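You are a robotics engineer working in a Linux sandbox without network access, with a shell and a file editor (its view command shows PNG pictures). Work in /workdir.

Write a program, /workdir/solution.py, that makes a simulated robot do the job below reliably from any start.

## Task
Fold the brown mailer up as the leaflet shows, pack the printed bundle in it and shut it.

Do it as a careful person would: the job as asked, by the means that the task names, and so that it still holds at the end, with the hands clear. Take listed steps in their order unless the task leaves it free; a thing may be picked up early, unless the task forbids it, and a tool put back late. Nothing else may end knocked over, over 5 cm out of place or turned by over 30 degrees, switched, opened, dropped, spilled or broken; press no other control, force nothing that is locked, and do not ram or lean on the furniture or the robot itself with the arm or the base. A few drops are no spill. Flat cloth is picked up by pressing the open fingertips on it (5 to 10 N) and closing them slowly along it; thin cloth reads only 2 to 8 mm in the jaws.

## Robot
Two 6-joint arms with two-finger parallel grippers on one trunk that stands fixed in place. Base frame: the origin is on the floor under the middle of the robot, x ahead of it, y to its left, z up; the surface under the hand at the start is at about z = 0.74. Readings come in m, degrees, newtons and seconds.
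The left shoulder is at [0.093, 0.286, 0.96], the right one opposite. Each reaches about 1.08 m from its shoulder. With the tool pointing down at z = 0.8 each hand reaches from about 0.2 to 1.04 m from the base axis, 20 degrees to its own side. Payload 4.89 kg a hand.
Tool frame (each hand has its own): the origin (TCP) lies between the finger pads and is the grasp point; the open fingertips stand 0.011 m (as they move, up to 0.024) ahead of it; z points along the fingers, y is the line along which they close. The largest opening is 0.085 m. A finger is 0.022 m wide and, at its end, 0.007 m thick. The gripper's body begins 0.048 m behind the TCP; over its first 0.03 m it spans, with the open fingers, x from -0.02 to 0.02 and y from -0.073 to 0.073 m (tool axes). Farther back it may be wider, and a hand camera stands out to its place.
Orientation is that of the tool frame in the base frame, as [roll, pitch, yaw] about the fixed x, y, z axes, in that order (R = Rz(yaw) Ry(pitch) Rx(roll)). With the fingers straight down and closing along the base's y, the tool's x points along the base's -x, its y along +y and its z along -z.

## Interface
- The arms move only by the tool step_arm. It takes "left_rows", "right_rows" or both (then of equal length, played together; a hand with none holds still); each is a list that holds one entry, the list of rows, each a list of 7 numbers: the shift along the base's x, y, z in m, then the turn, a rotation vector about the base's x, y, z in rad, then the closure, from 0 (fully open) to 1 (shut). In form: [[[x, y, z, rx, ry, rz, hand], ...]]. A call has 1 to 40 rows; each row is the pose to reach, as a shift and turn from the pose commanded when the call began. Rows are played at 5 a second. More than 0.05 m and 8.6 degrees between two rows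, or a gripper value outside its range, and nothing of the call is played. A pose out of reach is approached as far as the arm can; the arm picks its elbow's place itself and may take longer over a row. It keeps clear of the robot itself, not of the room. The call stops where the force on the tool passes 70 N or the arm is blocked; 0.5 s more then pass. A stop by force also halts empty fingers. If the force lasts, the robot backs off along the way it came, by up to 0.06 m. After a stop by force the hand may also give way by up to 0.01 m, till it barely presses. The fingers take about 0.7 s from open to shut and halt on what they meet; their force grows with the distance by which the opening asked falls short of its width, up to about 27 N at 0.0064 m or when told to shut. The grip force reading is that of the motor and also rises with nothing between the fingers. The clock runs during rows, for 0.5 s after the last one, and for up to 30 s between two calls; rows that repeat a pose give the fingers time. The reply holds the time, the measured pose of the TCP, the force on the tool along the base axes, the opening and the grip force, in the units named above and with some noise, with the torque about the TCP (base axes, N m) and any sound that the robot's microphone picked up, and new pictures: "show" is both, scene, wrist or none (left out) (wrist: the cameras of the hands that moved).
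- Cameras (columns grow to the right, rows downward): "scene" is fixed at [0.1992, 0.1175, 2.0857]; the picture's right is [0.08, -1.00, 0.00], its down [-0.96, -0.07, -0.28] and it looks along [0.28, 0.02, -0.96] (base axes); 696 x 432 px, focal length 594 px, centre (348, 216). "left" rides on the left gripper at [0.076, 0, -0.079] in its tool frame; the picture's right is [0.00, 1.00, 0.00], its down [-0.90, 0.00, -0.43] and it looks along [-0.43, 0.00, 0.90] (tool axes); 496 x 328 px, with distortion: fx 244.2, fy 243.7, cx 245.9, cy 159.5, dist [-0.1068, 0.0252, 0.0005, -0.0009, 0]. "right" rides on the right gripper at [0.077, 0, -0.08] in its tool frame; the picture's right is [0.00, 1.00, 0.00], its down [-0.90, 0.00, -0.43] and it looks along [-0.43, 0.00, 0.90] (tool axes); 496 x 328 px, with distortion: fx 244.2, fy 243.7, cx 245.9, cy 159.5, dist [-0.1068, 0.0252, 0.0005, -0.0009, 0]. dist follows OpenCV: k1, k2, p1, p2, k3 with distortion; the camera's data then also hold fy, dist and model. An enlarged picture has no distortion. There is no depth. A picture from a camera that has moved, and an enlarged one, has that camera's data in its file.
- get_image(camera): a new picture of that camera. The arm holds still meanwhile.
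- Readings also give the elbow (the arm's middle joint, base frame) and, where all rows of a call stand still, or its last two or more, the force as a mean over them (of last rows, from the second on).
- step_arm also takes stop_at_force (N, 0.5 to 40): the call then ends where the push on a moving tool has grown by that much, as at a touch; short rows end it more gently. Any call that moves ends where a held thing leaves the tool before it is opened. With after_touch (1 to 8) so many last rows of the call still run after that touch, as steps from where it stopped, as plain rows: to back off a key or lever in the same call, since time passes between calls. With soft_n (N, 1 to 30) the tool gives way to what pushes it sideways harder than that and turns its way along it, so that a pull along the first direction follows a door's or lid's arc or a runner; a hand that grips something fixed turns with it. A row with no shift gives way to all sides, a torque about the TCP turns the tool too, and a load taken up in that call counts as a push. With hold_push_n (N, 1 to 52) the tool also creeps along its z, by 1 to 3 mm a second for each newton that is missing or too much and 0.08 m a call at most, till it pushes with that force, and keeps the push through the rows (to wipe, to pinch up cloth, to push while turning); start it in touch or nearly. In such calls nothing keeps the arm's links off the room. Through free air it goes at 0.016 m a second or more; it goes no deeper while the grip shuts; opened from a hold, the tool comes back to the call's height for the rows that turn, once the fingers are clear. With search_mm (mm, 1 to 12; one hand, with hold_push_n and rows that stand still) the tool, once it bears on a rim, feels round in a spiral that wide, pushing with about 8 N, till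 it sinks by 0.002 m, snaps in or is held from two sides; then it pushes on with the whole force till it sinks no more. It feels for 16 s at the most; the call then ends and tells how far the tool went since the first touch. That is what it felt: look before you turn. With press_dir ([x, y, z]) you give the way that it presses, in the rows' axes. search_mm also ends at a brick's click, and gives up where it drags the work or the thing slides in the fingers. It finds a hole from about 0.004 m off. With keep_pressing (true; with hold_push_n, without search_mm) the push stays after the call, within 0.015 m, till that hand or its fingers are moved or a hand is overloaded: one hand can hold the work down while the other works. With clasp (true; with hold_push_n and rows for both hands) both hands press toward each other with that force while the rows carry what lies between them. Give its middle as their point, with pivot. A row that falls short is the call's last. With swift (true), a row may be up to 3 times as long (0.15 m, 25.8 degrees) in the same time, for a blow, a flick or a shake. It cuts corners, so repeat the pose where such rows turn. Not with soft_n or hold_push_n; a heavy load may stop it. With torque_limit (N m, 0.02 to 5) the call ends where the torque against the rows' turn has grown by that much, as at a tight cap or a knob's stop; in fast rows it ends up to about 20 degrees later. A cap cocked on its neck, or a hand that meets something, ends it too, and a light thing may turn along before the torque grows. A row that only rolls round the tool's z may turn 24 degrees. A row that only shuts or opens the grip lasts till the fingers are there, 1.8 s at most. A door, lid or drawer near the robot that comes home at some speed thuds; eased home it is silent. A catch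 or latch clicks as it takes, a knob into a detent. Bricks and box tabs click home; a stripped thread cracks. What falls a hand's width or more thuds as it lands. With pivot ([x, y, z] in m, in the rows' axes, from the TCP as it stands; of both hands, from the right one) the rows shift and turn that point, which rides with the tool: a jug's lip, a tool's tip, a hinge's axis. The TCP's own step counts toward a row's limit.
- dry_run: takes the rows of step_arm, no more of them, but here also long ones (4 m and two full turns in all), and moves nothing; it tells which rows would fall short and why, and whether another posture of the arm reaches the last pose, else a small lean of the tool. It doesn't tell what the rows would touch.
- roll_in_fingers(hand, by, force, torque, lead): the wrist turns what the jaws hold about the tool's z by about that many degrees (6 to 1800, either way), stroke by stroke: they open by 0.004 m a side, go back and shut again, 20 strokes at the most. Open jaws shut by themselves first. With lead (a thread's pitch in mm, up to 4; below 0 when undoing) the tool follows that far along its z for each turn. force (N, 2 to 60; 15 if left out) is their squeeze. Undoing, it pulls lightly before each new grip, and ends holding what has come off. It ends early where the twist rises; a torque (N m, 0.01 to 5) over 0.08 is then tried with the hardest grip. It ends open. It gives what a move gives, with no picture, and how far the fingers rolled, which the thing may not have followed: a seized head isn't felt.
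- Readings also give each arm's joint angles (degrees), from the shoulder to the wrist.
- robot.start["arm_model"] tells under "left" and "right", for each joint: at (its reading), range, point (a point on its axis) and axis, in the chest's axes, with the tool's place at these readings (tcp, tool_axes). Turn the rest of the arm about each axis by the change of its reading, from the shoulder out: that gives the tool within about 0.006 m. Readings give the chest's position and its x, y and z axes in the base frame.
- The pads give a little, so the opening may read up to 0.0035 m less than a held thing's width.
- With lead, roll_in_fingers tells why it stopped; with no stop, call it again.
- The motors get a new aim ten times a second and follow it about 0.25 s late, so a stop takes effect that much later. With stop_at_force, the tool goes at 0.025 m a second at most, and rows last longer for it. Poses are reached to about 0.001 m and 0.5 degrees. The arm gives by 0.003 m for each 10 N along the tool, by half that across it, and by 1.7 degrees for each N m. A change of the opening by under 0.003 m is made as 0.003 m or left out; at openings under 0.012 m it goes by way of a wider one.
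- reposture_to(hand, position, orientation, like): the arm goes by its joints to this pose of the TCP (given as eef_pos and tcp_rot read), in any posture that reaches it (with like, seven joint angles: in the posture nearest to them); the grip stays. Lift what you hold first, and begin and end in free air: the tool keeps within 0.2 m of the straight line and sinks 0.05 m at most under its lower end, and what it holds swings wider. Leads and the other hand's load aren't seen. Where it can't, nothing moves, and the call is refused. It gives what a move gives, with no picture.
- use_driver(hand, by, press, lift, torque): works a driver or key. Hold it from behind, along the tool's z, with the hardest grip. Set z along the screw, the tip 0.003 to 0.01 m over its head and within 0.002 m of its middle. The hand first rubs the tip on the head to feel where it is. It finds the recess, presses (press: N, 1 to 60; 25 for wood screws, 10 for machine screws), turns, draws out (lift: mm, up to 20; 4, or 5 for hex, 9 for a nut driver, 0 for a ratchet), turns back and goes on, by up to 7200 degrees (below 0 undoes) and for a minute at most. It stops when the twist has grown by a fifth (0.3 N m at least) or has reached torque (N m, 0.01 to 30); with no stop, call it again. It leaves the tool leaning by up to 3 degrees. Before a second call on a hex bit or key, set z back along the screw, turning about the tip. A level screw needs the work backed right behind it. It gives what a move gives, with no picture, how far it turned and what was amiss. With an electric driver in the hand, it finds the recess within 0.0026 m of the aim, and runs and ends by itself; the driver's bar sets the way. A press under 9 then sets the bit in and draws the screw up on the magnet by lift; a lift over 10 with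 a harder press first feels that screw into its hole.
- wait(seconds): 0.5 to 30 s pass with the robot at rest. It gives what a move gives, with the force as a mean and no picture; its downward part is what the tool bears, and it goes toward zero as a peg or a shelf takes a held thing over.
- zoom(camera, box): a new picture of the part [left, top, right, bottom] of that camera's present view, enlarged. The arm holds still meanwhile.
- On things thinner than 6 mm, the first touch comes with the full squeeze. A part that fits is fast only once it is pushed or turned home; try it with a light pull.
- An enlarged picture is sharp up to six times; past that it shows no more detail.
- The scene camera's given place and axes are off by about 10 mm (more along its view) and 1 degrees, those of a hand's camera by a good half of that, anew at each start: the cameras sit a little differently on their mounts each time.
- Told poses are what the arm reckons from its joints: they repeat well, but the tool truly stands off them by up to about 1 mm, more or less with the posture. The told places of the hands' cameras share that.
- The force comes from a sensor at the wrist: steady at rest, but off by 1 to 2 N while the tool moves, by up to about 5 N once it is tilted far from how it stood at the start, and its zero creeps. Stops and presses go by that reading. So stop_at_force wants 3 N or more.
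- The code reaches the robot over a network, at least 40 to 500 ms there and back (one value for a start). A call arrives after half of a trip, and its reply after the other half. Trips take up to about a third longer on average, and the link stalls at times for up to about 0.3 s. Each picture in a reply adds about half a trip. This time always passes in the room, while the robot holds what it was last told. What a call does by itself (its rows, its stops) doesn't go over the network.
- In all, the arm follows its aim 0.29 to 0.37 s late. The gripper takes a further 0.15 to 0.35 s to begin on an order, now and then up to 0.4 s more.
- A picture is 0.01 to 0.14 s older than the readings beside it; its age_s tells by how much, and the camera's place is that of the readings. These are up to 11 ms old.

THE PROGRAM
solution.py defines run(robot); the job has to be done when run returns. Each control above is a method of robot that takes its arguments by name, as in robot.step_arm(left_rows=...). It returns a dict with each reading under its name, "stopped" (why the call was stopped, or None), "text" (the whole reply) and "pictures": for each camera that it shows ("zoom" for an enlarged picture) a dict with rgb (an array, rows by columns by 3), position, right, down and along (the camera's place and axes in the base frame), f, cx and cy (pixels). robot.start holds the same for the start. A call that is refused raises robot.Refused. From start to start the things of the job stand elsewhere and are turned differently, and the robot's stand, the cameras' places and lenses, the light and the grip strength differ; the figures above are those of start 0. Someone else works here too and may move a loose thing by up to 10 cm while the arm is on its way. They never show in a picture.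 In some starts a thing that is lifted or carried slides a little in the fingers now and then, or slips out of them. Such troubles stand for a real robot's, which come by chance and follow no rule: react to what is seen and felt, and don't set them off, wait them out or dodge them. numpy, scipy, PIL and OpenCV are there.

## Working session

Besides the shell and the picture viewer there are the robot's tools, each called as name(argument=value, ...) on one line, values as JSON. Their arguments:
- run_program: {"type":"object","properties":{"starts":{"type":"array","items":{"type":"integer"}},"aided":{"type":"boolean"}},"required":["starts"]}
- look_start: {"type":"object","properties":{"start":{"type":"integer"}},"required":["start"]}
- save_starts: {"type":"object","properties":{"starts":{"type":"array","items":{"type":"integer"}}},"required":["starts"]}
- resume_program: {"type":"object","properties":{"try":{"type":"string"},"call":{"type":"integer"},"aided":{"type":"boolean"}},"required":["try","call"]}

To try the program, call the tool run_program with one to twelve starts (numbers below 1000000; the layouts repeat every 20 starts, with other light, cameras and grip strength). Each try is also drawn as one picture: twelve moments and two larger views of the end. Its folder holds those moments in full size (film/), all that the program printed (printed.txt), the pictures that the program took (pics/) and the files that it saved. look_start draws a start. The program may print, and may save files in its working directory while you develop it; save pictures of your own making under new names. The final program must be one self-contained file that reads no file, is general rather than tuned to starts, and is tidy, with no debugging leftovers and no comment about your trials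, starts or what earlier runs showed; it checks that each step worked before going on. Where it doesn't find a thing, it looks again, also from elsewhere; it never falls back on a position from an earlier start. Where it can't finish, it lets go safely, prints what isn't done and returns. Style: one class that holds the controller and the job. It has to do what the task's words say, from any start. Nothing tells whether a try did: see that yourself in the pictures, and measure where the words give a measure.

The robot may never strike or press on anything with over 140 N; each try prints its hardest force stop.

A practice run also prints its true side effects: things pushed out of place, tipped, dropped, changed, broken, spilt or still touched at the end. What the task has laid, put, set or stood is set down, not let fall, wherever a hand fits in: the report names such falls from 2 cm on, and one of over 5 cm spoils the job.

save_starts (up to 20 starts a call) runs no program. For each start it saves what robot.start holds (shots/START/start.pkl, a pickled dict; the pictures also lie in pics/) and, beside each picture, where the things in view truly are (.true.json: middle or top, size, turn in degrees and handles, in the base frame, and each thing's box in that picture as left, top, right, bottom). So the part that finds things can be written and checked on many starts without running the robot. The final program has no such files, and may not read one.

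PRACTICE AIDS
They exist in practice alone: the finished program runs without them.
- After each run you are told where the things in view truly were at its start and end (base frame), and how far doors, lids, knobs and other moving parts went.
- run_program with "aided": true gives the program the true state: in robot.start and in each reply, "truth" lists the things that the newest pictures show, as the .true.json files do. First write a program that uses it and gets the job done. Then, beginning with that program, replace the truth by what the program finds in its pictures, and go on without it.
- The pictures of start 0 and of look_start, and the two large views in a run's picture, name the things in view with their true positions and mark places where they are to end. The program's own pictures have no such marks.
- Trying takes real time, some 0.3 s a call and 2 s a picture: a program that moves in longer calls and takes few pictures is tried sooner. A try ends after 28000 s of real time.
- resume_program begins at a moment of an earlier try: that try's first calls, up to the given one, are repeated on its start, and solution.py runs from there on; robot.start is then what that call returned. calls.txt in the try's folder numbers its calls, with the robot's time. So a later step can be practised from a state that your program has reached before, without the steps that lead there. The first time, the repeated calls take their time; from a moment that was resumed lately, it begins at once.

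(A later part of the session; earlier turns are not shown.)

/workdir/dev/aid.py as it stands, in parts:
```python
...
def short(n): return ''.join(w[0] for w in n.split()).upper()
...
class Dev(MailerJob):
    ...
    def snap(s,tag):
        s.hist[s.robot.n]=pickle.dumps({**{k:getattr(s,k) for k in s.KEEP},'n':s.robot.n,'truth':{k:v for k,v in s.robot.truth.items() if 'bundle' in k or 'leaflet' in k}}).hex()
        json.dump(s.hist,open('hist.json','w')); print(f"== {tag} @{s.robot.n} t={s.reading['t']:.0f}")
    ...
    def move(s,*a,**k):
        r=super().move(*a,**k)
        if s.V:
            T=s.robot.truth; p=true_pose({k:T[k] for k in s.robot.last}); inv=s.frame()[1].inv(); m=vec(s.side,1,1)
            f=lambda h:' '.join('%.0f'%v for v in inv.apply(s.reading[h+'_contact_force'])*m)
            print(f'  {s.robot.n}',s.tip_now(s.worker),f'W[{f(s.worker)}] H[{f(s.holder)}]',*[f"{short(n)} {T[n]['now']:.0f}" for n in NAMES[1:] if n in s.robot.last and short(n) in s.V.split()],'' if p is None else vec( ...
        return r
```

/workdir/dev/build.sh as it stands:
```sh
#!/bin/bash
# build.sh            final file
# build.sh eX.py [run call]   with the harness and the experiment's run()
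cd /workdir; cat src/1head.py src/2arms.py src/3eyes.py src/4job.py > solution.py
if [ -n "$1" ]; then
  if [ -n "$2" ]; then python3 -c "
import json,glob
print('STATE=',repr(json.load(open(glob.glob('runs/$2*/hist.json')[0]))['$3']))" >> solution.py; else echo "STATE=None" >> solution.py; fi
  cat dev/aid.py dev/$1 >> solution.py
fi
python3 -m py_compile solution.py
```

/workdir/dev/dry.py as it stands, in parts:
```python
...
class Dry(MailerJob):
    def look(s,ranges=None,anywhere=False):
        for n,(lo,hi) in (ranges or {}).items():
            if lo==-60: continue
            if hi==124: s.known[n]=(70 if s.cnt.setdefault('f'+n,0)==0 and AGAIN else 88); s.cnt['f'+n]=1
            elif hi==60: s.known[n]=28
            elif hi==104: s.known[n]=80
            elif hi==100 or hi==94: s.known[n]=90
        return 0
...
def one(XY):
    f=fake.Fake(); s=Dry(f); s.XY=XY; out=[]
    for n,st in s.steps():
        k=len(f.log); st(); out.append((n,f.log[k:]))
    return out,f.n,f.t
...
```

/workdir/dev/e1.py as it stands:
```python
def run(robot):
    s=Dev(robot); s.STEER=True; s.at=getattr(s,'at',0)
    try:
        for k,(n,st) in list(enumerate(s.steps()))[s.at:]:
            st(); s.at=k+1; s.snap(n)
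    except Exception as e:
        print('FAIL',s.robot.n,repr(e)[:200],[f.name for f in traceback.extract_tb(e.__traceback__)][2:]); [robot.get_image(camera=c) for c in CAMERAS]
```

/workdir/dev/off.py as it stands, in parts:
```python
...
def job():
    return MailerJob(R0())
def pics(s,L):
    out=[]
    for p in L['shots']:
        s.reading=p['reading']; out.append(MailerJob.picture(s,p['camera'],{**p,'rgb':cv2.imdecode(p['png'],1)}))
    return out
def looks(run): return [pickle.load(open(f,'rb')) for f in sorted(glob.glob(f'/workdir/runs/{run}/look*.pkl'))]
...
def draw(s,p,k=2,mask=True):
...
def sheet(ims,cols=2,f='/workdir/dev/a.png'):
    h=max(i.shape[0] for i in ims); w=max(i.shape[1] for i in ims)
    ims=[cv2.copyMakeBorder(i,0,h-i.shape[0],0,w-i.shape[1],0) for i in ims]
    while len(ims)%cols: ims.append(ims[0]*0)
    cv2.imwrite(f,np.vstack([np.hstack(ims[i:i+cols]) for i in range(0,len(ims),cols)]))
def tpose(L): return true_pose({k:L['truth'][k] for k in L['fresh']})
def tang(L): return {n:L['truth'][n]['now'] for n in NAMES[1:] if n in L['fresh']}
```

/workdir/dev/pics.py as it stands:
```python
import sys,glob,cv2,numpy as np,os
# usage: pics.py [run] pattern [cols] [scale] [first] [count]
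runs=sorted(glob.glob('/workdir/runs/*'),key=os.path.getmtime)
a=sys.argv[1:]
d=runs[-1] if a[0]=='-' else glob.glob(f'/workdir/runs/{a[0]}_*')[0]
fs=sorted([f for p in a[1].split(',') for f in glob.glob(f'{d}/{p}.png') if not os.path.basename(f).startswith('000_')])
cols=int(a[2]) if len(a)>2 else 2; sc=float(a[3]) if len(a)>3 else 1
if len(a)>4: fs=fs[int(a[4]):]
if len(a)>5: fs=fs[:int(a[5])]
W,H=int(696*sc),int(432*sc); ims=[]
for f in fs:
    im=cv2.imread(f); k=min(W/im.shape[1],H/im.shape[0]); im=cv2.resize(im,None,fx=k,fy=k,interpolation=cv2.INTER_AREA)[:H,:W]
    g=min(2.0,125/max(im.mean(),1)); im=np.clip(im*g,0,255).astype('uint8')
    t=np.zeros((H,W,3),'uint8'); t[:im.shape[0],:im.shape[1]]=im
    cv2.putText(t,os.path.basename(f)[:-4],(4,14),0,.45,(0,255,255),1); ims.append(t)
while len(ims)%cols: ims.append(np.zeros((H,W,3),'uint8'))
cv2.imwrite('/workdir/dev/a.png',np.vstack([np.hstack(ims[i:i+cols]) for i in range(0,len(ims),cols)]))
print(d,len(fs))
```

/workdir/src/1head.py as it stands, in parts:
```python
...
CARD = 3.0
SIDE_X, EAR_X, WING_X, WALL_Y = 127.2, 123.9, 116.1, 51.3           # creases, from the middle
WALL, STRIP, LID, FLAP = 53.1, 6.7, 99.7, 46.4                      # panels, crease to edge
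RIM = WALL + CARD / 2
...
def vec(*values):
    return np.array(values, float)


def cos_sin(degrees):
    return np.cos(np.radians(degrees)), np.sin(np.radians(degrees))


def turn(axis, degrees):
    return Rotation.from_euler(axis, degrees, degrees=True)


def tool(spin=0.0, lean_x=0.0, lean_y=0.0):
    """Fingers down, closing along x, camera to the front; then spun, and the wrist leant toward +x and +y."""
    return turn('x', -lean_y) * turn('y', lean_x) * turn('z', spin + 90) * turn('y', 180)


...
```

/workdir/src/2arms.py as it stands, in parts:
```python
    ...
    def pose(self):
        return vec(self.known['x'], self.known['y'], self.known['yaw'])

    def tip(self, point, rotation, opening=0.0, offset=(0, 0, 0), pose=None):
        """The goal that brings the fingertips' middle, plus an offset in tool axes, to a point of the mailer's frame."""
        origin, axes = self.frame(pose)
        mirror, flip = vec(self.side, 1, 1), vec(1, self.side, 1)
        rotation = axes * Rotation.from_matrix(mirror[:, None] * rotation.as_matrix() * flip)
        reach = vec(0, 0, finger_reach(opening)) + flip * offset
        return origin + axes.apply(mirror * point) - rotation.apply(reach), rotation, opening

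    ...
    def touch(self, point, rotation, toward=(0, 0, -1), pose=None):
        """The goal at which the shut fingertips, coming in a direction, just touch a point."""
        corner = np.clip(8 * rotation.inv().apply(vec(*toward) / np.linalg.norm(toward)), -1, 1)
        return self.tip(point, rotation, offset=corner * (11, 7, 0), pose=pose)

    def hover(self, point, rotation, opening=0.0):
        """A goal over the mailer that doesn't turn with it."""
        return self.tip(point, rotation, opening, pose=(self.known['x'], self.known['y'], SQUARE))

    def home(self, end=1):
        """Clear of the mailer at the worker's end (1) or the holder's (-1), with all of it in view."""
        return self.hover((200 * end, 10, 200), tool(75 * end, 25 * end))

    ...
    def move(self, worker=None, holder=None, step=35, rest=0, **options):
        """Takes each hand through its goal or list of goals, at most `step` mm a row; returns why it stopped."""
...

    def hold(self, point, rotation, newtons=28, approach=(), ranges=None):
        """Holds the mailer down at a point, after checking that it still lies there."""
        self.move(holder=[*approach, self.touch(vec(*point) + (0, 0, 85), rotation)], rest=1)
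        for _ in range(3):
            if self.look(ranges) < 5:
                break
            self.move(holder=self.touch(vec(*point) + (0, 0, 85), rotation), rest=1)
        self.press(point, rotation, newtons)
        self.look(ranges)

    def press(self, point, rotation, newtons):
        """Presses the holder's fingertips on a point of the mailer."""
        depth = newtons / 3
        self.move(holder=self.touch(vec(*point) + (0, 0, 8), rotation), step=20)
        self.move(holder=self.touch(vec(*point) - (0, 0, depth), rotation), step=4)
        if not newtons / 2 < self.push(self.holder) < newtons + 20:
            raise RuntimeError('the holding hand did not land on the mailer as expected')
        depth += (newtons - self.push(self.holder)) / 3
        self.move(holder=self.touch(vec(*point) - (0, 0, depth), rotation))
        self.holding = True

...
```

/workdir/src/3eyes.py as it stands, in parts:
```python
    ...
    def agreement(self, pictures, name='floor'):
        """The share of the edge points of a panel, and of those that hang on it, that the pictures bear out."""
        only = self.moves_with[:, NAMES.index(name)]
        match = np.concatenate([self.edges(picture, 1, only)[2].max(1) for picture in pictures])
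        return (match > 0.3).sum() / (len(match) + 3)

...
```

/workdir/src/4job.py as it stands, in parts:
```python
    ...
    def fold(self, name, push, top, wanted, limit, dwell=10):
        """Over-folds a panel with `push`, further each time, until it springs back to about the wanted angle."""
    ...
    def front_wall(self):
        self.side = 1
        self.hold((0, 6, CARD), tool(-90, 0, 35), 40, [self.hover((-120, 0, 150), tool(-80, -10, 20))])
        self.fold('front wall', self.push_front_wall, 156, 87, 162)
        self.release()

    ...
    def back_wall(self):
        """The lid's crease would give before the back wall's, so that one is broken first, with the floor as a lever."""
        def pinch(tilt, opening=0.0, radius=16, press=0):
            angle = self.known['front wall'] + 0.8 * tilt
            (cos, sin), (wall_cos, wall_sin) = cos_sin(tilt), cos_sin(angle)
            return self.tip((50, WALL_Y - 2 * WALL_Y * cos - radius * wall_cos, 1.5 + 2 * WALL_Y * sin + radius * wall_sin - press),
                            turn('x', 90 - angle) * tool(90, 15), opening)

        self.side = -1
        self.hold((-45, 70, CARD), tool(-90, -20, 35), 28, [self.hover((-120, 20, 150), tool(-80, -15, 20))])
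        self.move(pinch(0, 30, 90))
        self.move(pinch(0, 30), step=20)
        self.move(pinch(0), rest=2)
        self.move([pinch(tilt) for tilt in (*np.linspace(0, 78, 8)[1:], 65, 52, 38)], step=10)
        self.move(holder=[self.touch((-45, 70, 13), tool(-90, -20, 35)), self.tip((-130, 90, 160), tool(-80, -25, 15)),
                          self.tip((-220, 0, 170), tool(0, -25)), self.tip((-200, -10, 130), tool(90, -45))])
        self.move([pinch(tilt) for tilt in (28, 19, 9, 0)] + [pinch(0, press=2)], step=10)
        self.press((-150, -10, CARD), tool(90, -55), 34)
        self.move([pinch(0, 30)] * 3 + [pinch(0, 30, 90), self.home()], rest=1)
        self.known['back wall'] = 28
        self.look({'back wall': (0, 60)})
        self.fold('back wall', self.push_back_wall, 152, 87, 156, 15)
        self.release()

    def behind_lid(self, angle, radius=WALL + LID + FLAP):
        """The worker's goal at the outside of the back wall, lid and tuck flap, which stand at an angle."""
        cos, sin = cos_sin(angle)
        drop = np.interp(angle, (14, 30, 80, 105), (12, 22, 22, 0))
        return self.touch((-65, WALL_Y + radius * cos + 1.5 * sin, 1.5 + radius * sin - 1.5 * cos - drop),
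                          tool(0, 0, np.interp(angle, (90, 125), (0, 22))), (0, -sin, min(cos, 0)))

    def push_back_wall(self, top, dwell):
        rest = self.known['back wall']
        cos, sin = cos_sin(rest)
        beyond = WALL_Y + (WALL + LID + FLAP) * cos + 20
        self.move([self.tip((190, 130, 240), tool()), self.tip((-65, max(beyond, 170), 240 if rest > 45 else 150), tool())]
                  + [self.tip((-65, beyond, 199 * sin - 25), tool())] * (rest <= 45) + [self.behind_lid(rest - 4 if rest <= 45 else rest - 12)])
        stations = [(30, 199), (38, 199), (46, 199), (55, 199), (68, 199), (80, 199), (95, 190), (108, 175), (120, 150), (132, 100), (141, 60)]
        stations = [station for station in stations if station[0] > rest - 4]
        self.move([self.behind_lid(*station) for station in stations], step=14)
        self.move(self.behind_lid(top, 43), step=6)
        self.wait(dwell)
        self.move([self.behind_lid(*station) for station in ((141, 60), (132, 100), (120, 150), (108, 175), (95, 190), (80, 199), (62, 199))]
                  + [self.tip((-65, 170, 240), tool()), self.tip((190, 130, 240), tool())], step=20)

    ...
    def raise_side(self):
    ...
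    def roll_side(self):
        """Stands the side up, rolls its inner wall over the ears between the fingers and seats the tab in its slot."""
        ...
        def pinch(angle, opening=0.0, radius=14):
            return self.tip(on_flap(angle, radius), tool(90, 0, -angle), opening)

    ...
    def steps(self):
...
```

View /workdir/dev/a.png

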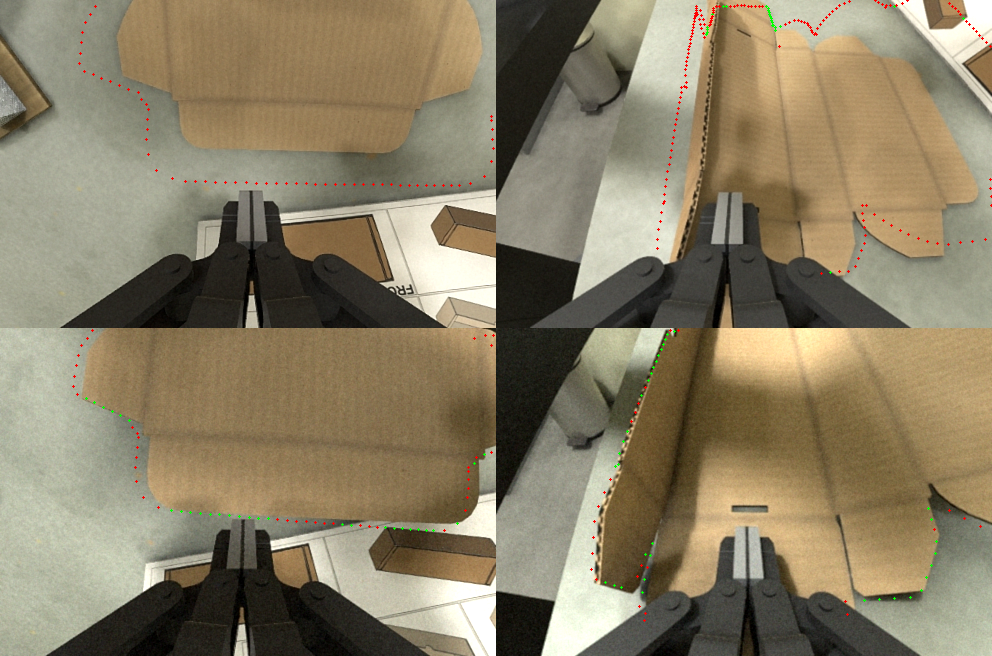

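```bash
cd /workdir && sed -i "s#{a\[0\]}_\*#{a[0]}*#" dev/pics.py && python3 - <<'E'
p='src/4job.py'; t=open(p).read()
a=t.index("        def pinch(tilt, opening"); b=t.index("        self.fold('back wall'")
t=t[:a]+'''        def pinch(tilt, opening=0.0, radius=16, press=0):
            angle = self.known['front wall'] + 0.75 * tilt
            (cos, sin), (wall_cos, wall_sin) = cos_sin(tilt), cos_sin(angle)
            return self.tip((70, WALL_Y - 2 * WALL_Y * cos - radius * wall_cos, 1.5 + 2 * WALL_Y * sin + radius * wall_sin - press),
                            turn('x', 90 - angle) * tool(90, 15), opening)

        self.side = 1
        self.hold((-35, 70, CARD), tool(-90, -20, 35), 28)
        self.move(pinch(0, 30, 90))
        self.move(pinch(0, 30), step=20)
        self.move(pinch(0), rest=2)
        self.move([pinch(tilt) for tilt in (*np.linspace(0, 56, 7)[1:], 44, 32)], step=10)
        self.move(holder=[self.touch((-35, 70, 13), tool(-90, -20, 35)), self.tip((-70, 60, 140), tool(-90, -20, 15)),
                          self.tip((-70, 10, 140), tool(-90, -15))])
        self.move([pinch(tilt) for tilt in (21, 10, 0)] + [pinch(0, press=2)], step=10)
        self.press((-70, 10, CARD), tool(-90, -15), 15)
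        self.move([pinch(0, 30)] * 3 + [pinch(0, 30, 90), self.home()], rest=1)
        self.known['back wall'] = 22
        self.look({'back wall': (0, 60)})
        self.side = -1
        self.press((-150, -10, CARD), tool(90, -55), 34, [self.tip((-170, -10, 90), tool(90, -45))])
        self.move([self.tip((70, 10, 125), tool(90, 15)), self.home()], rest=1)
        self.look({'back wall': (0, 60)})
'''+t[b:]
a=t.index("        rest = self.known['back wall']\n        cos, sin"); b=t.index("        stations = [station for station in stations if station[0] > rest - 4]")
t=t[:a]+'''        rest = self.known['back wall']
        cos, sin = cos_sin(rest)
        if rest < 45:
            way = [self.tip((-65, WALL_Y + 199 * cos + 20, height), tool()) for height in (170, 199 * sin - 20)]
        else:
            way = [self.tip((-65, 170, 240), tool()), self.behind_lid(rest - 12)]
        self.move([self.tip((190, 130, 240), tool())] + way)
        stations = [(angle, 199) for angle in (22, 30, 38, 46, 55, 68, 80)] + [(95, 190), (108, 175), (120, 150), (132, 100), (141, 60)]
'''+t[b:]
t=t.replace("if station[0] > rest - 4]","if station[0] > rest - 2]")
t=t.replace("tool(-90, 0, 35), 40, [self.hover((-120, 0, 150), tool(-80, -10, 20))])","tool(-90, 0, 35), 40)")
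open(p,'w').write(t)
p='src/2arms.py'; t=open(p).read()
t=t.replace("def hold(self, point, rotation, newtons=28, approach=(), ranges=None):","def hold(self, point, rotation, newtons=28, ranges=None):")
t=t.replace("self.move(holder=[*approach, self.touch(vec(*point) + (0, 0, 85), rotation)], rest=1)","self.move(holder=self.touch(vec(*point) + (0, 0, 85), rotation), rest=1)")
t=t.replace("def press(self, point, rotation, newtons):","def press(self, point, rotation, newtons, approach=()):")
t=t.replace("self.move(holder=self.touch(vec(*point) + (0, 0, 8), rotation), step=20)","self.move(holder=[*approach, self.touch(vec(*point) + (0, 0, 8), rotation)], step=20)")
open(p,'w').write(t)
p='dev/dry.py'; t=open(p).read()
t=t.replace("    for n,st in s.steps():","    for n,st in s.steps()[:int(os.environ.get('N',99))]:")
open(p,'w').write(t)
E
cd dev; N=4 CL=.05 AGAIN=1 python3 dry.py 340,120 340,290 400,290 440,290 470,290 490,240
```

```text
== (340, 120) 65 248
   front pry:right beam 17; push_front_wall:right beam 2; push_front_wall:arms 11;
== (340, 290) 65 249
   front push_front_wall:arms -10; pry:arms -1; pry:right beam 17; push_front_wall:right beam 2; fold:arms 31;
== (400, 290) 65 249
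   front push_front_wall:arms 11; pry:arms 49;
== (440, 290) 65 249
   front push_front_wall:arms 11;
== (470, 290) 65 249
   front push_front_wall:arms 11;
== (490, 240) 65 249
   front push_front_wall:arms 11;
```

```bash
cd /workdir && dev/build.sh e1.py
```

```text
(no output)
```

run_program(starts=[0,12], aided=true)

```text
start 0: the program ran to its end; ended at 307 s after 137 calls; force stops 0; side effects: pk box is still touched; picture: runs/049_start0/film.png
truly, at the start (base frame, m): brown mailer middle [0.491, 0.186, 0.741], turned -111.0 degrees; printed bundle middle [0.544, -0.158, 0.766], turned 76.0 degrees; brown mailer inside top [0.495, 0.185, 0.743], turned -111.0 degrees; bundle board middle [0.544, -0.158, 0.743], turned -14.0 degrees; brown mailer right lid wing middle [0.586, 0.004, 0.741], turned to 0.0 degrees (shut 90.0, open 0.0); brown mailer right back ear middle [0.509, 0.022, 0.741], turned to 0.0 degrees (shut 90.0, open 0.0); brown mailer right inner wall middle [0.413, -0.012, 0.741], turned to 0.0 degrees (shut 90.0, open 0.0); brown mailer right wall top middle [0.424, 0.015, 0.741], turned to 0.0 degrees (shut 90.0, open 0.0); brown mailer right outer wall middle [0.435, 0.043, 0.741], turned to -0.0 degrees (shut 90.0, open 0.0); brown mailer left front ear middle [0.473, 0.35, 0.741], turned to -0.0 degrees (shut 90.0, open 0.0); brown mailer left wall top middle [0.558, 0.357, 0.741], turned to 0.0 degrees (shut 90.0, open 0.0); brown mailer left inner wall middle [0.569, 0.384, 0.741], turned to 0.0 degrees (shut 90.0, open 0.0); brown mailer left outer wall middle [0.547, 0.33, 0.741], turned to -0.0 degrees (shut 90.0, open 0.0); brown mailer left back ear middle [0.616, 0.294, 0.741], turned to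 0.0 degrees (shut 90.0, open 0.0); brown mailer lid middle [0.635, 0.13, 0.741], turned to -0.0 degrees (shut 90.0, open 0.0); brown mailer right front ear middle [0.366, 0.078, 0.741], turned to -0.0 degrees (shut 90.0, open 0.0)
truly, at the end (base frame, m): brown mailer middle [0.47, 0.285, 0.741], turned -88.0 degrees; printed bundle middle [0.544, -0.158, 0.766], turned 76.0 degrees; brown mailer inside top [0.474, 0.285, 0.743], turned -88.0 degrees; brown mailer front wall middle [0.415, 0.284, 0.768], turned to 82.2 degrees (shut 90.0, open 0.0); brown mailer back wall middle [0.524, 0.287, 0.768], turned to 83.9 degrees (shut 90.0, open 0.0); brown mailer lid middle [0.532, 0.287, 0.844], turned to 0.2 degrees (shut 90.0, open 0.0); brown mailer right front ear middle [0.441, 0.162, 0.769], turned to 92.9 degrees (shut 90.0, open 0.0); brown mailer right back ear middle [0.506, 0.161, 0.769], turned to 86.3 degrees (shut 90.0, open 0.0); brown mailer right outer wall middle [0.474, 0.131, 0.742], turned to 0.0 degrees (shut 90.0, open 0.0); brown mailer left lid wing middle [0.529, 0.422, 0.845], turned to 0.3 degrees (shut 90.0, open 0.0); brown mailer right lid wing middle [0.536, 0.152, 0.845], turned to 0.1 degrees (shut 90.0, open 0.0); brown mailer tuck flap middle [0.539, 0.287, 0.916], turned to 1.3 degrees (shut 90.0, open 0.0); brown mailer left outer wall middle [0.466, 0.439, 0.742], turned to 0.0 degrees (shut 90.0, open 0.0); brown mailer left front ear middle [0.406, 0.429, 0.766], turned to -13.4 degrees (shut 90.0, open 0.0); brown mailer left back ear middle [0.526, 0.432, 0.766], turned to -14.7 degrees (shut 90.0, open 0.0); brown mailer left wall top middle [0.465, 0.469, 0.742], turned to 0.1 degrees (shut 90.0, open 0.0)
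truly, parts that move: brown mailer right lid wing turns from 90 (shut) to 0 (open) degrees: 0 at the start, 0 to 4.2 on the way, 0.1 at the end; brown mailer right back ear turns from 90 (shut) to 0 (open) degrees: 0 at the start, -30.7 to 145.6 on the way, 86.3 at the end; brown mailer right inner wall turns from 90 (shut) to 0 (open) degrees: 0 at the start, 0 to 0 on the way, -0 at the end; brown mailer right wall top turns from 90 (shut) to 0 (open) degrees: 0 at the start, 0 to 0.3 on the way, 0.3 at the end; brown mailer right outer wall turns from 90 (shut) to 0 (open) degrees: -0 at the start, -0 to 2.9 on the way, 0 at the end; brown mailer left front ear turns from 90 (shut) to 0 (open) degrees: -0 at the start, -29.2 to -0 on the way, -13.4 at the end; brown mailer left wall top turns from 90 (shut) to 0 (open) degrees: 0 at the start, 0 to 0.1 on the way, 0.1 at the end; brown mailer left inner wall turns from 90 (shut) to 0 (open) degrees: 0 at the start, 0 to 0 on the way, -0 at the end
survey err [ 0.8  0.6 -0.2] z 740.0 [  3.2  -4.8 -15.4  -0.1   0.4   0.3] [-1.6 -0.4 -2.8  0.1 -0.4 -0.2]
== survey @15 t=18
 @25  moved 9 -> [473.  224.4 -93. ]
== room @25 t=39
 @28 pose err [-0.8  1.5 -0.5] 
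 @33 pose err [-1.1  1.6 -0.5] 
 FW to 156+10s
   *[44] stopped in row 5 (right hand): the held thing left the tool
 @48 FW 87/88 LFE 0/-14!! RFE 0/-14!! 
== front @49 t=95
 @69 BW 19/20 
 @75 BW 19/20 
 BW to 152+15s
 @83 BW 88/89 LBE 0/-15!! RBE 0/-15!! 
== back @84 t=194
 @94  moved 6 -> [471.2 277.7 -90.3]
== room @104 t=226
 @107 RFE -14/-14 RBE -15/-15 
 @112 RFE -14/-14 RBE -14/-15 
 RBE to 160+10s
 @120 RBE 86/86 
 RFE to 160+10s
 @128 RFE 92/93 
== right ears @129 t=296
 @132 pose err [-1.8 -1.  -0.3] LFE -15/-13 LBE -17/-15 
FAIL 134 RuntimeError('the holding hand did not land on the mailer as expected') ['ears', 'hold', 'press']

start 12: the program ran to its end; ended at 493 s after 233 calls; force stops 1, the hardest at 70 N; side effects: pk box is still touched; picture: runs/049_start12/film.png
truly, at the start (base frame, m): brown mailer middle [0.365, 0.148, 0.741], turned -118.0 degrees; printed bundle middle [0.488, -0.154, 0.766], turned 165.0 degrees; brown mailer inside top [0.368, 0.147, 0.743], turned -118.0 degrees; bundle board middle [0.488, -0.154, 0.743], turned 75.0 degrees; brown mailer right lid wing middle [0.438, -0.044, 0.741], turned to 0.0 degrees (shut 90.0, open 0.0); brown mailer tuck flap middle [0.565, 0.041, 0.741], turned to -0.0 degrees (shut 90.0, open 0.0); brown mailer lid middle [0.501, 0.076, 0.741], turned to -0.0 degrees (shut 90.0, open 0.0); mailer leaflet middle [0.736, 0.259, 0.873], turned -77.0 degrees; brown mailer right back ear middle [0.363, -0.017, 0.741], turned to 0.0 degrees (shut 90.0, open 0.0); brown mailer back wall middle [0.434, 0.112, 0.741], turned to -0.0 degrees (shut 90.0, open 0.0); brown mailer left inner wall middle [0.465, 0.336, 0.741], turned to 0.0 degrees (shut 90.0, open 0.0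); brown mailer left wall top middle [0.452, 0.311, 0.741], turned to 0.0 degrees (shut 90.0, open 0.0); brown mailer left back ear middle [0.501, 0.241, 0.741], turned to 0.0 degrees (shut 90.0, open 0.0); brown mailer left outer wall middle [0.438, 0.284, 0.741], turned to -0.0 degrees (shut 90.0, open 0.0); brown mailer left lid wing middle [0.566, 0.194, 0.741], turned to 0.0 degrees (shut 90.0, open 0.0); brown mailer right outer wall middle [0.292, 0.013, 0.741], turned to -0.0 degrees (shut 90.0, open 0.0)
truly, at the end (base frame, m): brown mailer middle [0.453, 0.225, 0.741], turned -89.0 degrees; printed bundle middle [0.488, -0.154, 0.766], turned 165.0 degrees; brown mailer inside top [0.457, 0.225, 0.743], turned -89.0 degrees; brown mailer right wall top middle [0.456, 0.101, 0.795], turned to 78.6 degrees (shut 90.0, open 0.0); brown mailer right inner wall middle [0.456, 0.105, 0.77], turned to 100.5 degrees (shut 90.0, open 0.0); brown mailer right outer wall middle [0.457, 0.098, 0.768], turned to 89.6 degrees (shut 90.0, open 0.0); brown mailer right front ear middle [0.427, 0.1, 0.767], turned to 89.4 degrees (shut 90.0, open 0.0); brown mailer right back ear middle [0.486, 0.102, 0.767], turned to 89.4 degrees (shut 90.0, open 0.0); brown mailer front wall middle [0.401, 0.224, 0.768], turned to 88.3 degrees (shut 90.0, open 0.0); brown mailer back wall middle [0.505, 0.226, 0.768], turned to 88.4 degrees (shut 90.0, open 0.0); brown mailer right lid wing middle [0.51, 0.091, 0.845], turned to 1.3 degrees (shut 90.0, open 0.0); brown mailer lid middle [0.507, 0.227, 0.844], turned to 0.3 degrees (shut 90.0, open 0.0); brown mailer left inner wall middle [0.45, 0.345, 0.768], turned to 84.5 degrees (shut 90.0, open 0.0); brown mailer tuck flap middle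 [0.508, 0.227, 0.917], turned to 1.2 degrees (shut 90.0, open 0.0); bundle board middle [0.488, -0.154, 0.743], turned 75.0 degrees; mailer leaflet middle [0.736, 0.259, 0.873], turned -77.0 degrees
truly, parts that move: brown mailer right lid wing turns from 90 (shut) to 0 (open) degrees: 0 at the start, 0 to 5.1 on the way, 1.3 at the end; brown mailer tuck flap turns from 90 (shut) to 0 (open) degrees: -0 at the start, -0 to 7.8 on the way, 1.2 at the end; brown mailer lid turns from 90 (shut) to 0 (open) degrees: -0 at the start, -1.4 to 5.1 on the way, 0.3 at the end; brown mailer right back ear turns from 90 (shut) to 0 (open) degrees: 0 at the start, -29.4 to 159.2 on the way, 89.4 at the end; brown mailer back wall turns from 90 (shut) to 0 (open) degrees: -0 at the start, -0 to 148.3 on the way, 88.4 at the end; brown mailer left inner wall turns from 90 (shut) to 0 (open) degrees: 0 at the start, 0 to 99.4 on the way, 84.5 at the end; brown mailer left wall top turns from 90 (shut) to 0 (open) degrees: 0 at the start, 0 to 98.7 on the way, 94.7 at the end; brown mailer left back ear turns from 90 (shut) to 0 (open) degrees: 0 at the start, -29.4 to 145.2 on the way, 89.4 at the end
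survey err [-0.7  0.1 -0.2] z 740.0 [ 1.8 -1.1 -1.9 -0.1 -0.3 -0.1] [-2.8 -4.3 -0.2 -0.1  0.1 -0.5]
== survey @15 t=16
 @25  moved 10 -> [368.9 185.3 -94.8]
== room @35 t=48
 FW to 156+10s
   *[54] stopped in row 5 (right hand): the held thing left the tool
 @58 FW 86/86 
== front @59 t=96
 @79 BW 19/19 
 @85 BW 19/19 
 BW to 152+15s
 @93 BW 88/88 LBE 0/-14!! RBE 0/-14!! 
== back @94 t=189
 @104  moved 7 -> [449.6 231.5 -90.5]
== room @104 t=204
 @107 RFE -12/-12 RBE -15/-14 
 @112 pose err [-0.2 -1.6  0.1] RFE -12/-12 RBE -14/-14 
 RBE to 160+10s
 @120 pose err [-0.2 -1.8  0.2] RBE 86/86 
 RBE to 167+10s
 @128 pose err [-0.2 -1.7  0.2] RBE 96/95 
 RFE to 160+10s
 @136 pose err [ 0.  -1.8  0.1] RFE 91/92 
== right ears @137 t=292
 @140 pose err [-1.  -1.5 -0.1] LFE -11/-12 LBE -17/-14 
 @145 LFE -12/-12 LBE -15/-14 
 LBE to 160+10s
 @153 LBE 92/86!! 
 LFE to 160+10s
 @161 LFE 96/92 
== left ears @161 t=354
 @163 FW 81/82 BW 83/84 
 @171 FW 86/86 BW 88/88 
== straighten @171 t=377
 @185 LOW 32/32 
   *[190] heard: click
   *[190] stopped in row 6 (left hand): the held thing left the tool
 @198 LOW 80/90!! 
== left side @199 t=438
 @202  moved 14 -> [451.  222.2 -88.4]
 @210 pose err [-0.3 -1.7 -0.1] 
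 @224 pose err [-1.1 -1.7  0. ] ROW 54/33!! 
   *[227] stopped in row 15 (right hand): the held thing left the tool
   *[230] stopped in row 6 (left hand): the force on the tool passed its limit at 70 N (the readings are from after the stop)
FAIL 230 RuntimeError('an arm was stopped (stopped in row 6 (left hand): the force on the tool passed its limit at 70 N (the readings are from after the stop); the commanded pose is now the measured one)') ['side_wall', 'roll_side', 'move', 'move', 'play']
```

```bash
cd /workdir && cat > dev/e2.py <<'E'
def run(robot):
    s=Dev(robot); s.STEER=True; s.side=1
    s.hold((-10, 0, CARD), tool(0, -22)); s.raise_side(); s.look({'right outer wall':(0,60),'right wall top':(-4,40)}); s.snap('raised')
    s.V='ROW RWT RIW'
    try: s.roll_side()
    except RuntimeError as e: print(s.reading['text'][:900])
E
dev/build.sh e2.py 049_start12 199; cat > dev/t.py <<'E'
from off import *
ims=[]
for run,n in (('049_start12',198),('049_start12',224)):
    L=[l for l in looks(run) if l['n']==n][0]; s=job(); P=pics(s,L); s.known=dict(L['after']); p=tpose(L)
    print({short(n):(round(s.known[n]),round(a)) for n,a in tang(L).items()}, s.pose()-p)
    s.known.update(x=p[0],y=p[1],yaw=p[2],**tang(L))
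    print(s.agreement(P),[s.agreement([p]) for p in P]); ims+=[draw(s,p,1) for p in P]
sheet(ims,2)
E
cd dev && python3 t.py
```

```text
{'FW': (87, 88), 'BW': (87, 88), 'L': (1, 0), 'LFE': (90, 89), 'LBE': (90, 89), 'LOW': (80, 90), 'LWT': (93, 95), 'LIW': (88, 84), 'LLW': (0, 0), 'RFE': (93, 92), 'RBE': (95, 95), 'ROW': (0, 0), 'RLW': (0, 1)} [-1.2  0.4 -0. ]
0.7673267326732673 [np.float64(0.8803418803418803), np.float64(0.5909090909090909)]
{'FW': (87, 88), 'BW': (87, 88), 'L': (1, 0), 'LFE': (90, 89), 'LBE': (90, 89), 'LOW': (90, 90), 'LWT': (92, 95), 'LIW': (88, 84), 'LLW': (0, 0), 'RFE': (95, 92), 'RBE': (96, 95), 'ROW': (54, 33), 'RLW': (0, 1)} [-1.7  1.1  0. ]
0.6801470588235294 [np.float64(0.38095238095238093), np.float64(0.8529411764705882)]
```

resume_program(try="049_start12", call=199, aided=true)

```text
start 12: the program ran to its end; ended at 507 s after 40 calls; force stops 0; side effects: pk box is still touched; picture: runs/050_start12/film.png
truly, at the start (base frame, m): brown mailer middle [0.365, 0.148, 0.741], turned -118.0 degrees; printed bundle middle [0.488, -0.154, 0.766], turned 165.0 degrees; brown mailer inside top [0.368, 0.147, 0.743], turned -118.0 degrees; bundle board middle [0.488, -0.154, 0.743], turned 75.0 degrees; brown mailer right lid wing middle [0.438, -0.044, 0.741], turned to 0.0 degrees (shut 90.0, open 0.0); brown mailer tuck flap middle [0.565, 0.041, 0.741], turned to -0.0 degrees (shut 90.0, open 0.0); brown mailer lid middle [0.501, 0.076, 0.741], turned to -0.0 degrees (shut 90.0, open 0.0); mailer leaflet middle [0.736, 0.259, 0.873], turned -77.0 degrees; brown mailer right back ear middle [0.363, -0.017, 0.741], turned to 0.0 degrees (shut 90.0, open 0.0); brown mailer back wall middle [0.434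, 0.112, 0.741], turned to -0.0 degrees (shut 90.0, open 0.0); brown mailer left inner wall middle [0.465, 0.336, 0.741], turned to 0.0 degrees (shut 90.0, open 0.0); brown mailer left wall top middle [0.452, 0.311, 0.741], turned to 0.0 degrees (shut 90.0, open 0.0); brown mailer left back ear middle [0.501, 0.241, 0.741], turned to 0.0 degrees (shut 90.0, open 0.0); brown mailer left outer wall middle [0.438, 0.284, 0.741], turned to -0.0 degrees (shut 90.0, open 0.0); brown mailer left lid wing middle [0.566, 0.194, 0.741], turned to 0.0 degrees (shut 90.0, open 0.0); brown mailer right outer wall middle [0.292, 0.013, 0.741], turned to -0.0 degrees (shut 90.0, open 0.0)
truly, at the end (base frame, m): brown mailer middle [0.454, 0.208, 0.741], turned -88.0 degrees; printed bundle middle [0.488, -0.154, 0.766], turned 165.0 degrees; brown mailer inside top [0.458, 0.209, 0.743], turned -88.0 degrees; brown mailer front wall middle [0.402, 0.207, 0.768], turned to 88.4 degrees (shut 90.0, open 0.0); brown mailer back wall middle [0.506, 0.21, 0.768], turned to 88.9 degrees (shut 90.0, open 0.0); brown mailer lid middle [0.508, 0.21, 0.844], turned to -0.1 degrees (shut 90.0, open 0.0); brown mailer left inner wall middle [0.45, 0.329, 0.768], turned to 84.5 degrees (shut 90.0, open 0.0); brown mailer left front ear middle [0.42, 0.331, 0.767], turned to 89.4 degrees (shut 90.0, open 0.0); brown mailer left wall top middle [0.45, 0.333, 0.794], turned to 94.7 degrees (shut 90.0, open 0.0); brown mailer right inner wall middle [0.458, 0.088, 0.771], turned to 108.8 degrees (shut 90.0, open 0.0); brown mailer right front ear middle [0.428, 0.083, 0.767], turned to 89.5 degrees (shut 90.0, open 0.0); brown mailer right outer wall middle [0.458, 0.081, 0.768], turned to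 89.8 degrees (shut 90.0, open 0.0); brown mailer right back ear middle [0.488, 0.085, 0.767], turned to 89.5 degrees (shut 90.0, open 0.0); brown mailer right wall top middle [0.458, 0.084, 0.796], turned to 69.5 degrees (shut 90.0, open 0.0); brown mailer right lid wing middle [0.512, 0.075, 0.845], turned to 0.2 degrees (shut 90.0, open 0.0); brown mailer tuck flap middle [0.509, 0.21, 0.917], turned to 1.0 degrees (shut 90.0, open 0.0)
truly, parts that move: brown mailer right lid wing turns from 90 (shut) to 0 (open) degrees: 0 at the start, 0 to 5.1 on the way, 0.2 at the end; brown mailer tuck flap turns from 90 (shut) to 0 (open) degrees: -0 at the start, -0 to 7.8 on the way, 1 at the end; brown mailer lid turns from 90 (shut) to 0 (open) degrees: -0 at the start, -1.4 to 5.1 on the way, -0.1 at the end; brown mailer right back ear turns from 90 (shut) to 0 (open) degrees: 0 at the start, -29.4 to 159.2 on the way, 89.5 at the end; brown mailer back wall turns from 90 (shut) to 0 (open) degrees: -0 at the start, -0 to 148.3 on the way, 88.9 at the end; brown mailer left inner wall turns from 90 (shut) to 0 (open) degrees: 0 at the start, 0 to 99.4 on the way, 84.5 at the end; brown mailer left wall top turns from 90 (shut) to 0 (open) degrees: 0 at the start, 0 to 98.7 on the way, 94.7 at the end; brown mailer left back ear turns from 90 (shut) to 0 (open) degrees: 0 at the start, -29.4 to 145.2 on the way, 89.4 at the end
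 @202  moved 16 -> [451.1 220.7 -88.3]
 @205 pose err [ 0.3 -1.5  0.2]  moved 15 -> [451.1 206.1 -87.8]
 @213 pose err [-1.  -1.6  0.1] 
 @227 pose err [-0.8 -1.7  0. ] ROW 54/33!! 
== raised @227 t=478
  228 [207.9  -0.5  34.2] W[0 1 0] H[-6 -3 24] ROW 38 RWT 2 RIW 1 [ 0.8  1.7 -0. ]
  229 [148.2   0.   80.6] W[1 0 -0] H[-7 -3 24] ROW 81 RWT 4 RIW 3 [ 0.8  1.7 -0. ]
   *[230] stopped in row 15 (right hand): the held thing left the tool
  231 [115.3  -0.2  28.7] W[5 -1 1] H[-7 -3 29] ROW 91 RWT 99 RIW 43 [ 0.8  1.7 -0. ]
  232 [118.5   0.1  18.2] W[-2 1 2] H[-6 -3 29] ROW 90 RWT 98 RIW 59 [ 0.8  1.7 -0. ]
   *[233] stopped in row 6 (right hand): the held thing left the tool
  234 [128.8   0.5  17.4] W[-9 -1 5] H[-6 -4 30] ROW 90 RWT 70 RIW 109 [ 2.2  2.  -0.3]
  235 [128.5   0.7   9.4] W[-8 0 5] H[-6 -3 30] ROW 90 RWT 70 RIW 109 [ 2.2  2.  -0.3]
  236 [124.3   0.1   8.3] W[-0 0 -0] H[-6 -3 30] ROW 90 RWT 70 RIW 109 [ 2.2  2.  -0.3]
  237 [124.    0.5  69.8] W[0 0 -0] H[-6 -4 30] ROW 90 RWT 70 RIW 109 [ 2.4  2.  -0.3]
  238 [123.6   0.4  56.8] W[3 -3 19] H[-6 -2 30] ROW 90 RWT 69 RIW 109 [ 2.4  2.2 -0.3]
  239 [200.7   3.  200.2] W[-1 1 -0] H[-6 -4 30] ROW 90 RWT 70 RIW 109 [ 2.4  2.2 -0.3]
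```

View /workdir/dev/a.png

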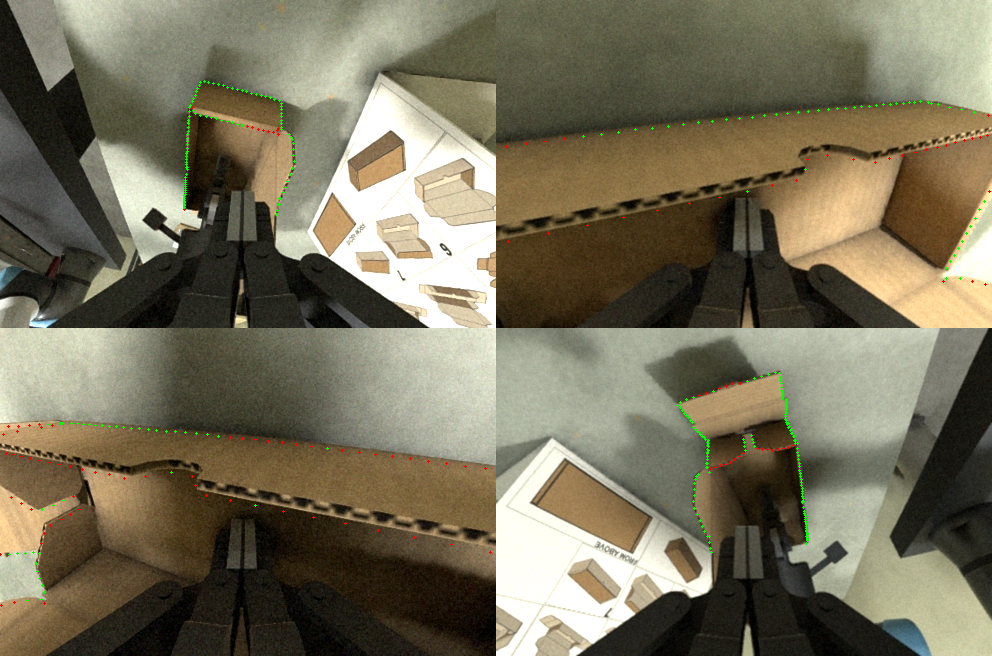

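```bash
cd /workdir && sed -i "s/f\"{short(n)} {T\[n\]\['now'\]:.0f}\" for n in NAMES\[1:\] if n in s.robot.last/f\"{short(n)} {T[n]['now']:.1f}\" for n in NAMES[1:] if n in s.robot.last/; s/print(f'  {s.robot.n}',s.tip_now(s.worker),/print(f'  {s.robot.n}',s.tip_now(s.worker),'w%.1f'%s.opening(s.worker),/" dev/aid.py && cat > dev/e2.py <<'E'
def run(robot):
    s=Dev(robot); s.STEER=True; self=s
    def arc(angle, radius, lean):
        return self.touch((SIDE_X + radius * cos_sin(angle)[0], 0, 1.5 + radius * cos_sin(angle)[1]), tool(0, lean), (-1, 0, 0))
    def roll(angle, radius, opening=None):
        (cos, sin), (half_cos, half_sin) = cos_sin(angle), cos_sin(angle / 2)
        x = SIDE_X - STRIP * half_sin - radius * sin + 1.5 * cos + 7 * (angle < 90)
        opening = opening or SIDE_X + 1.7 - x
        return self.tip((x + opening / 2, 0, RIM + STRIP * half_cos + radius * cos + 1.5 * sin), tool(), opening)
    def inside(x, z, opening, lean):
        return self.tip((x, 0, z), tool(0, lean), opening, (0, opening / 2, 0))
    rest=33
    self.move([arc(rest, 160, 15), arc(rest / 2, 125, 30), arc(rest - 6, 85, 35)])
    self.move([arc(40, 85, 33), arc(60, 85, 28), arc(80, 85, 20)], step=12)
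    self.move([roll(20, 30, 20), roll(45, 33, 35), roll(70, 35, 50), roll(95, 35, 50), roll(115, 35, 42), roll(130, 35), roll(145, 35)], step=8)
    s.V='ROW RWT RIW'
    self.move([inside(100, 20, 32, -2), inside(108, 16, 24, -4)], step=5); s.snap('rolled')
    astride=lambda z,w,x=124.3: s.tip((x,0,z),tool(),w)
    s.move(astride(18,17,122),step=4,rest=2)
    s.move(astride(18,0),rest=3)
    for z in (15,12,9): s.move(astride(z,0),rest=1)
    s.move(astride(9,26),rest=3)
    s.move(astride(70,26)); s.move(s.hover((190,-20,170),tool(0,15)))
E
dev/build.sh e2.py 050_start12 227; cat > dev/t.py <<'E'
from off import *
for run in ('049_start12','050_start12'):
    for L in looks(run):
        if 190<L['n']<215: print(run,L['n'],tpose(L),vec(L['after']['x'],L['after']['y'],L['after']['yaw']),[vec(*p['reading']['left_eef_pos'])*1000 for p in L['shots'][:1]],tang(L).get('back wall'),tang(L).get('lid'),tang(L).get('left lid wing'))
E
cd dev; python3 t.py
```

```text
049_start12 198 [453.4 236.  -89.3] [452.2 236.4 -89.3] [array([462.5, 441.7, 961.6])] 88.3 0.3 -0.1
049_start12 202 [452.3 223.  -88.6] [451.  222.2 -88.4] [array([452.4, 249.2, 853.2])] 88.4 0.4 -0.1
049_start12 205 [452.3 223.  -88.6] [451.  221.7 -88.5] [array([451.2, 234.9, 852.9])] 88.4 0.4 -0.1
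049_start12 210 [452.6 223.  -88.5] [450.9 223.2 -88.6] [array([451.4, 234.3, 765.1])] 88.4 0.4 -0.1
050_start12 202 [452.4 221.2 -88.4] [451.1 220.7 -88.3] [array([456. , 251.9, 863.3])] 88.7 0.9 -0.1
050_start12 205 [452.6 206.5 -88. ] [451.1 206.1 -87.8] [array([450.3, 234.5, 856.8])] 88.8 0.7 -0.1
050_start12 208 [452.6 206.7 -88. ] [451.7 205.7 -87.9] [array([451.1, 219.1, 852.8])] 88.8 0.6 -0.1
050_start12 213 [453.3 206.7 -88.1] [451.7 207.7 -88.1] [array([451.2, 218.1, 765.2])] 88.8 0.4 -0.1
```

resume_program(try="050_start12", call=227, aided=true)

```text
start 12: the program ran to its end; ended at 504 s after 13 calls; force stops 0; side effects: pk box is still touched; picture: runs/051_start12/film.png
truly, at the start (base frame, m): brown mailer middle [0.365, 0.148, 0.741], turned -118.0 degrees; printed bundle middle [0.488, -0.154, 0.766], turned 165.0 degrees; brown mailer inside top [0.368, 0.147, 0.743], turned -118.0 degrees; bundle board middle [0.488, -0.154, 0.743], turned 75.0 degrees; brown mailer right lid wing middle [0.438, -0.044, 0.741], turned to 0.0 degrees (shut 90.0, open 0.0); brown mailer tuck flap middle [0.565, 0.041, 0.741], turned to -0.0 degrees (shut 90.0, open 0.0); brown mailer lid middle [0.501, 0.076, 0.741], turned to -0.0 degrees (shut 90.0, open 0.0); mailer leaflet middle [0.736, 0.259, 0.873], turned -77.0 degrees; brown mailer right back ear middle [0.363, -0.017, 0.741], turned to 0.0 degrees (shut 90.0, open 0.0); brown mailer back wall middle [0.434, 0.112, 0.741], turned to -0.0 degrees (shut 90.0, open 0.0); brown mailer left inner wall middle [0.465, 0.336, 0.741], turned to 0.0 degrees (shut 90.0, open 0.0); brown mailer left wall top middle [0.452, 0.311, 0.741], turned to 0.0 degrees (shut 90.0, open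 0.0); brown mailer left back ear middle [0.501, 0.241, 0.741], turned to 0.0 degrees (shut 90.0, open 0.0); brown mailer left outer wall middle [0.438, 0.284, 0.741], turned to -0.0 degrees (shut 90.0, open 0.0); brown mailer left lid wing middle [0.566, 0.194, 0.741], turned to 0.0 degrees (shut 90.0, open 0.0); brown mailer right outer wall middle [0.292, 0.013, 0.741], turned to -0.0 degrees (shut 90.0, open 0.0)
truly, at the end (base frame, m): brown mailer middle [0.454, 0.21, 0.741], turned -88.0 degrees; printed bundle middle [0.488, -0.154, 0.766], turned 165.0 degrees; brown mailer inside top [0.458, 0.21, 0.743], turned -88.0 degrees; brown mailer front wall middle [0.402, 0.208, 0.768], turned to 88.3 degrees (shut 90.0, open 0.0); brown mailer back wall middle [0.506, 0.212, 0.768], turned to 88.8 degrees (shut 90.0, open 0.0); brown mailer lid middle [0.507, 0.212, 0.844], turned to 0.3 degrees (shut 90.0, open 0.0); brown mailer left inner wall middle [0.45, 0.33, 0.768], turned to 84.4 degrees (shut 90.0, open 0.0); brown mailer left outer wall middle [0.449, 0.337, 0.768], turned to 89.5 degrees (shut 90.0, open 0.0); brown mailer left wall top middle [0.45, 0.334, 0.794], turned to 94.8 degrees (shut 90.0, open 0.0); brown mailer right inner wall middle [0.458, 0.089, 0.771], turned to 104.6 degrees (shut 90.0, open 0.0); brown mailer right lid wing middle [0.512, 0.077, 0.845], turned to 1.0 degrees (shut 90.0, open 0.0); brown mailer right front ear middle [0.429, 0.085, 0.767], turned to 89.5 degrees (shut 90.0, open 0.0); brown mailer right outer wall middle [0.459, 0.082, 0.768], turned to 89.7 degrees (shut 90.0, open 0.0); brown mailer right wall top middle [0.458, 0.086, 0.795], turned to 74.3 degrees (shut 90.0, open 0.0); brown mailer left lid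 wing middle [0.502, 0.347, 0.845], turned to -0.1 degrees (shut 90.0, open 0.0); brown mailer tuck flap middle [0.508, 0.212, 0.917], turned to 1.0 degrees (shut 90.0, open 0.0)
truly, parts that move: brown mailer right lid wing turns from 90 (shut) to 0 (open) degrees: 0 at the start, 0 to 1.3 on the way, 1 at the end; brown mailer tuck flap turns from 90 (shut) to 0 (open) degrees: -0 at the start, -0 to 1.4 on the way, 1 at the end; brown mailer lid turns from 90 (shut) to 0 (open) degrees: -0 at the start, -0 to 0.9 on the way, 0.3 at the end; brown mailer right back ear turns from 90 (shut) to 0 (open) degrees: 0 at the start, 0 to 95 on the way, 89.5 at the end; brown mailer back wall turns from 90 (shut) to 0 (open) degrees: -0 at the start, -0 to 88.9 on the way, 88.8 at the end; brown mailer left inner wall turns from 90 (shut) to 0 (open) degrees: 0 at the start, 0 to 84.4 on the way, 84.4 at the end; brown mailer left wall top turns from 90 (shut) to 0 (open) degrees: 0 at the start, 0 to 94.8 on the way, 94.8 at the end; brown mailer left back ear turns from 90 (shut) to 0 (open) degrees: 0 at the start, 0 to 89.4 on the way, 89.4 at the end
  231 [119.3  -0.2  16.4] w25.2 W[-1 -0 3] H[-7 -3 24] ROW 90.3 RWT 91.5 RIW 68.4 [ 0.8  1.7 -0. ]
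== rolled @231 t=491
   *[232] stopped in row 3 (right hand): the held thing left the tool
  233 [122.5  -1.   18.1] w17.6 W[-0 0 -0] H[-6 -3 29] ROW 89.8 RWT 69.5 RIW 108.9 [ 0.8  1.7 -0. ]
  234 [124.9  -0.5  18.1] w9.2 W[3 1 1] H[-7 -3 30] ROW 90.2 RWT 70.0 RIW 110.1 [ 0.8  1.7 -0. ]
  235 [124.9  -0.5  18.1] w9.2 W[4 -2 9] H[-6 -3 29] ROW 90.3 RWT 70.0 RIW 110.1 [ 0.8  1.7 -0. ]
  236 [124.8  -0.5  18.1] w9.2 W[5 -4 16] H[-7 -2 29] ROW 90.4 RWT 70.0 RIW 110.1 [ 0.8  1.7 -0. ]
  237 [124.8  -0.5  18.1] w9.2 W[6 -5 20] H[-7 -2 28] ROW 90.4 RWT 70.1 RIW 110.1 [0.8 1.9 0.2]
  238 [124.3  -0.5   9.1] w26.0 W[0 0 0] H[-6 -3 30] ROW 89.7 RWT 73.6 RIW 105.3 [0.8 1.9 0.2]
  239 [123.8  -1.3  70.7] w26.0 W[-0 -0 -1] H[-7 -2 29] ROW 89.7 RWT 74.0 RIW 105.0 [0.8 1.9 0.2]
  240 [189.2 -27.8 170.3] w0.0 W[-1 1 -0] H[-7 -3 30] ROW 89.7 RWT 74.3 RIW 104.6 [0.8 2.1 0.2]
```

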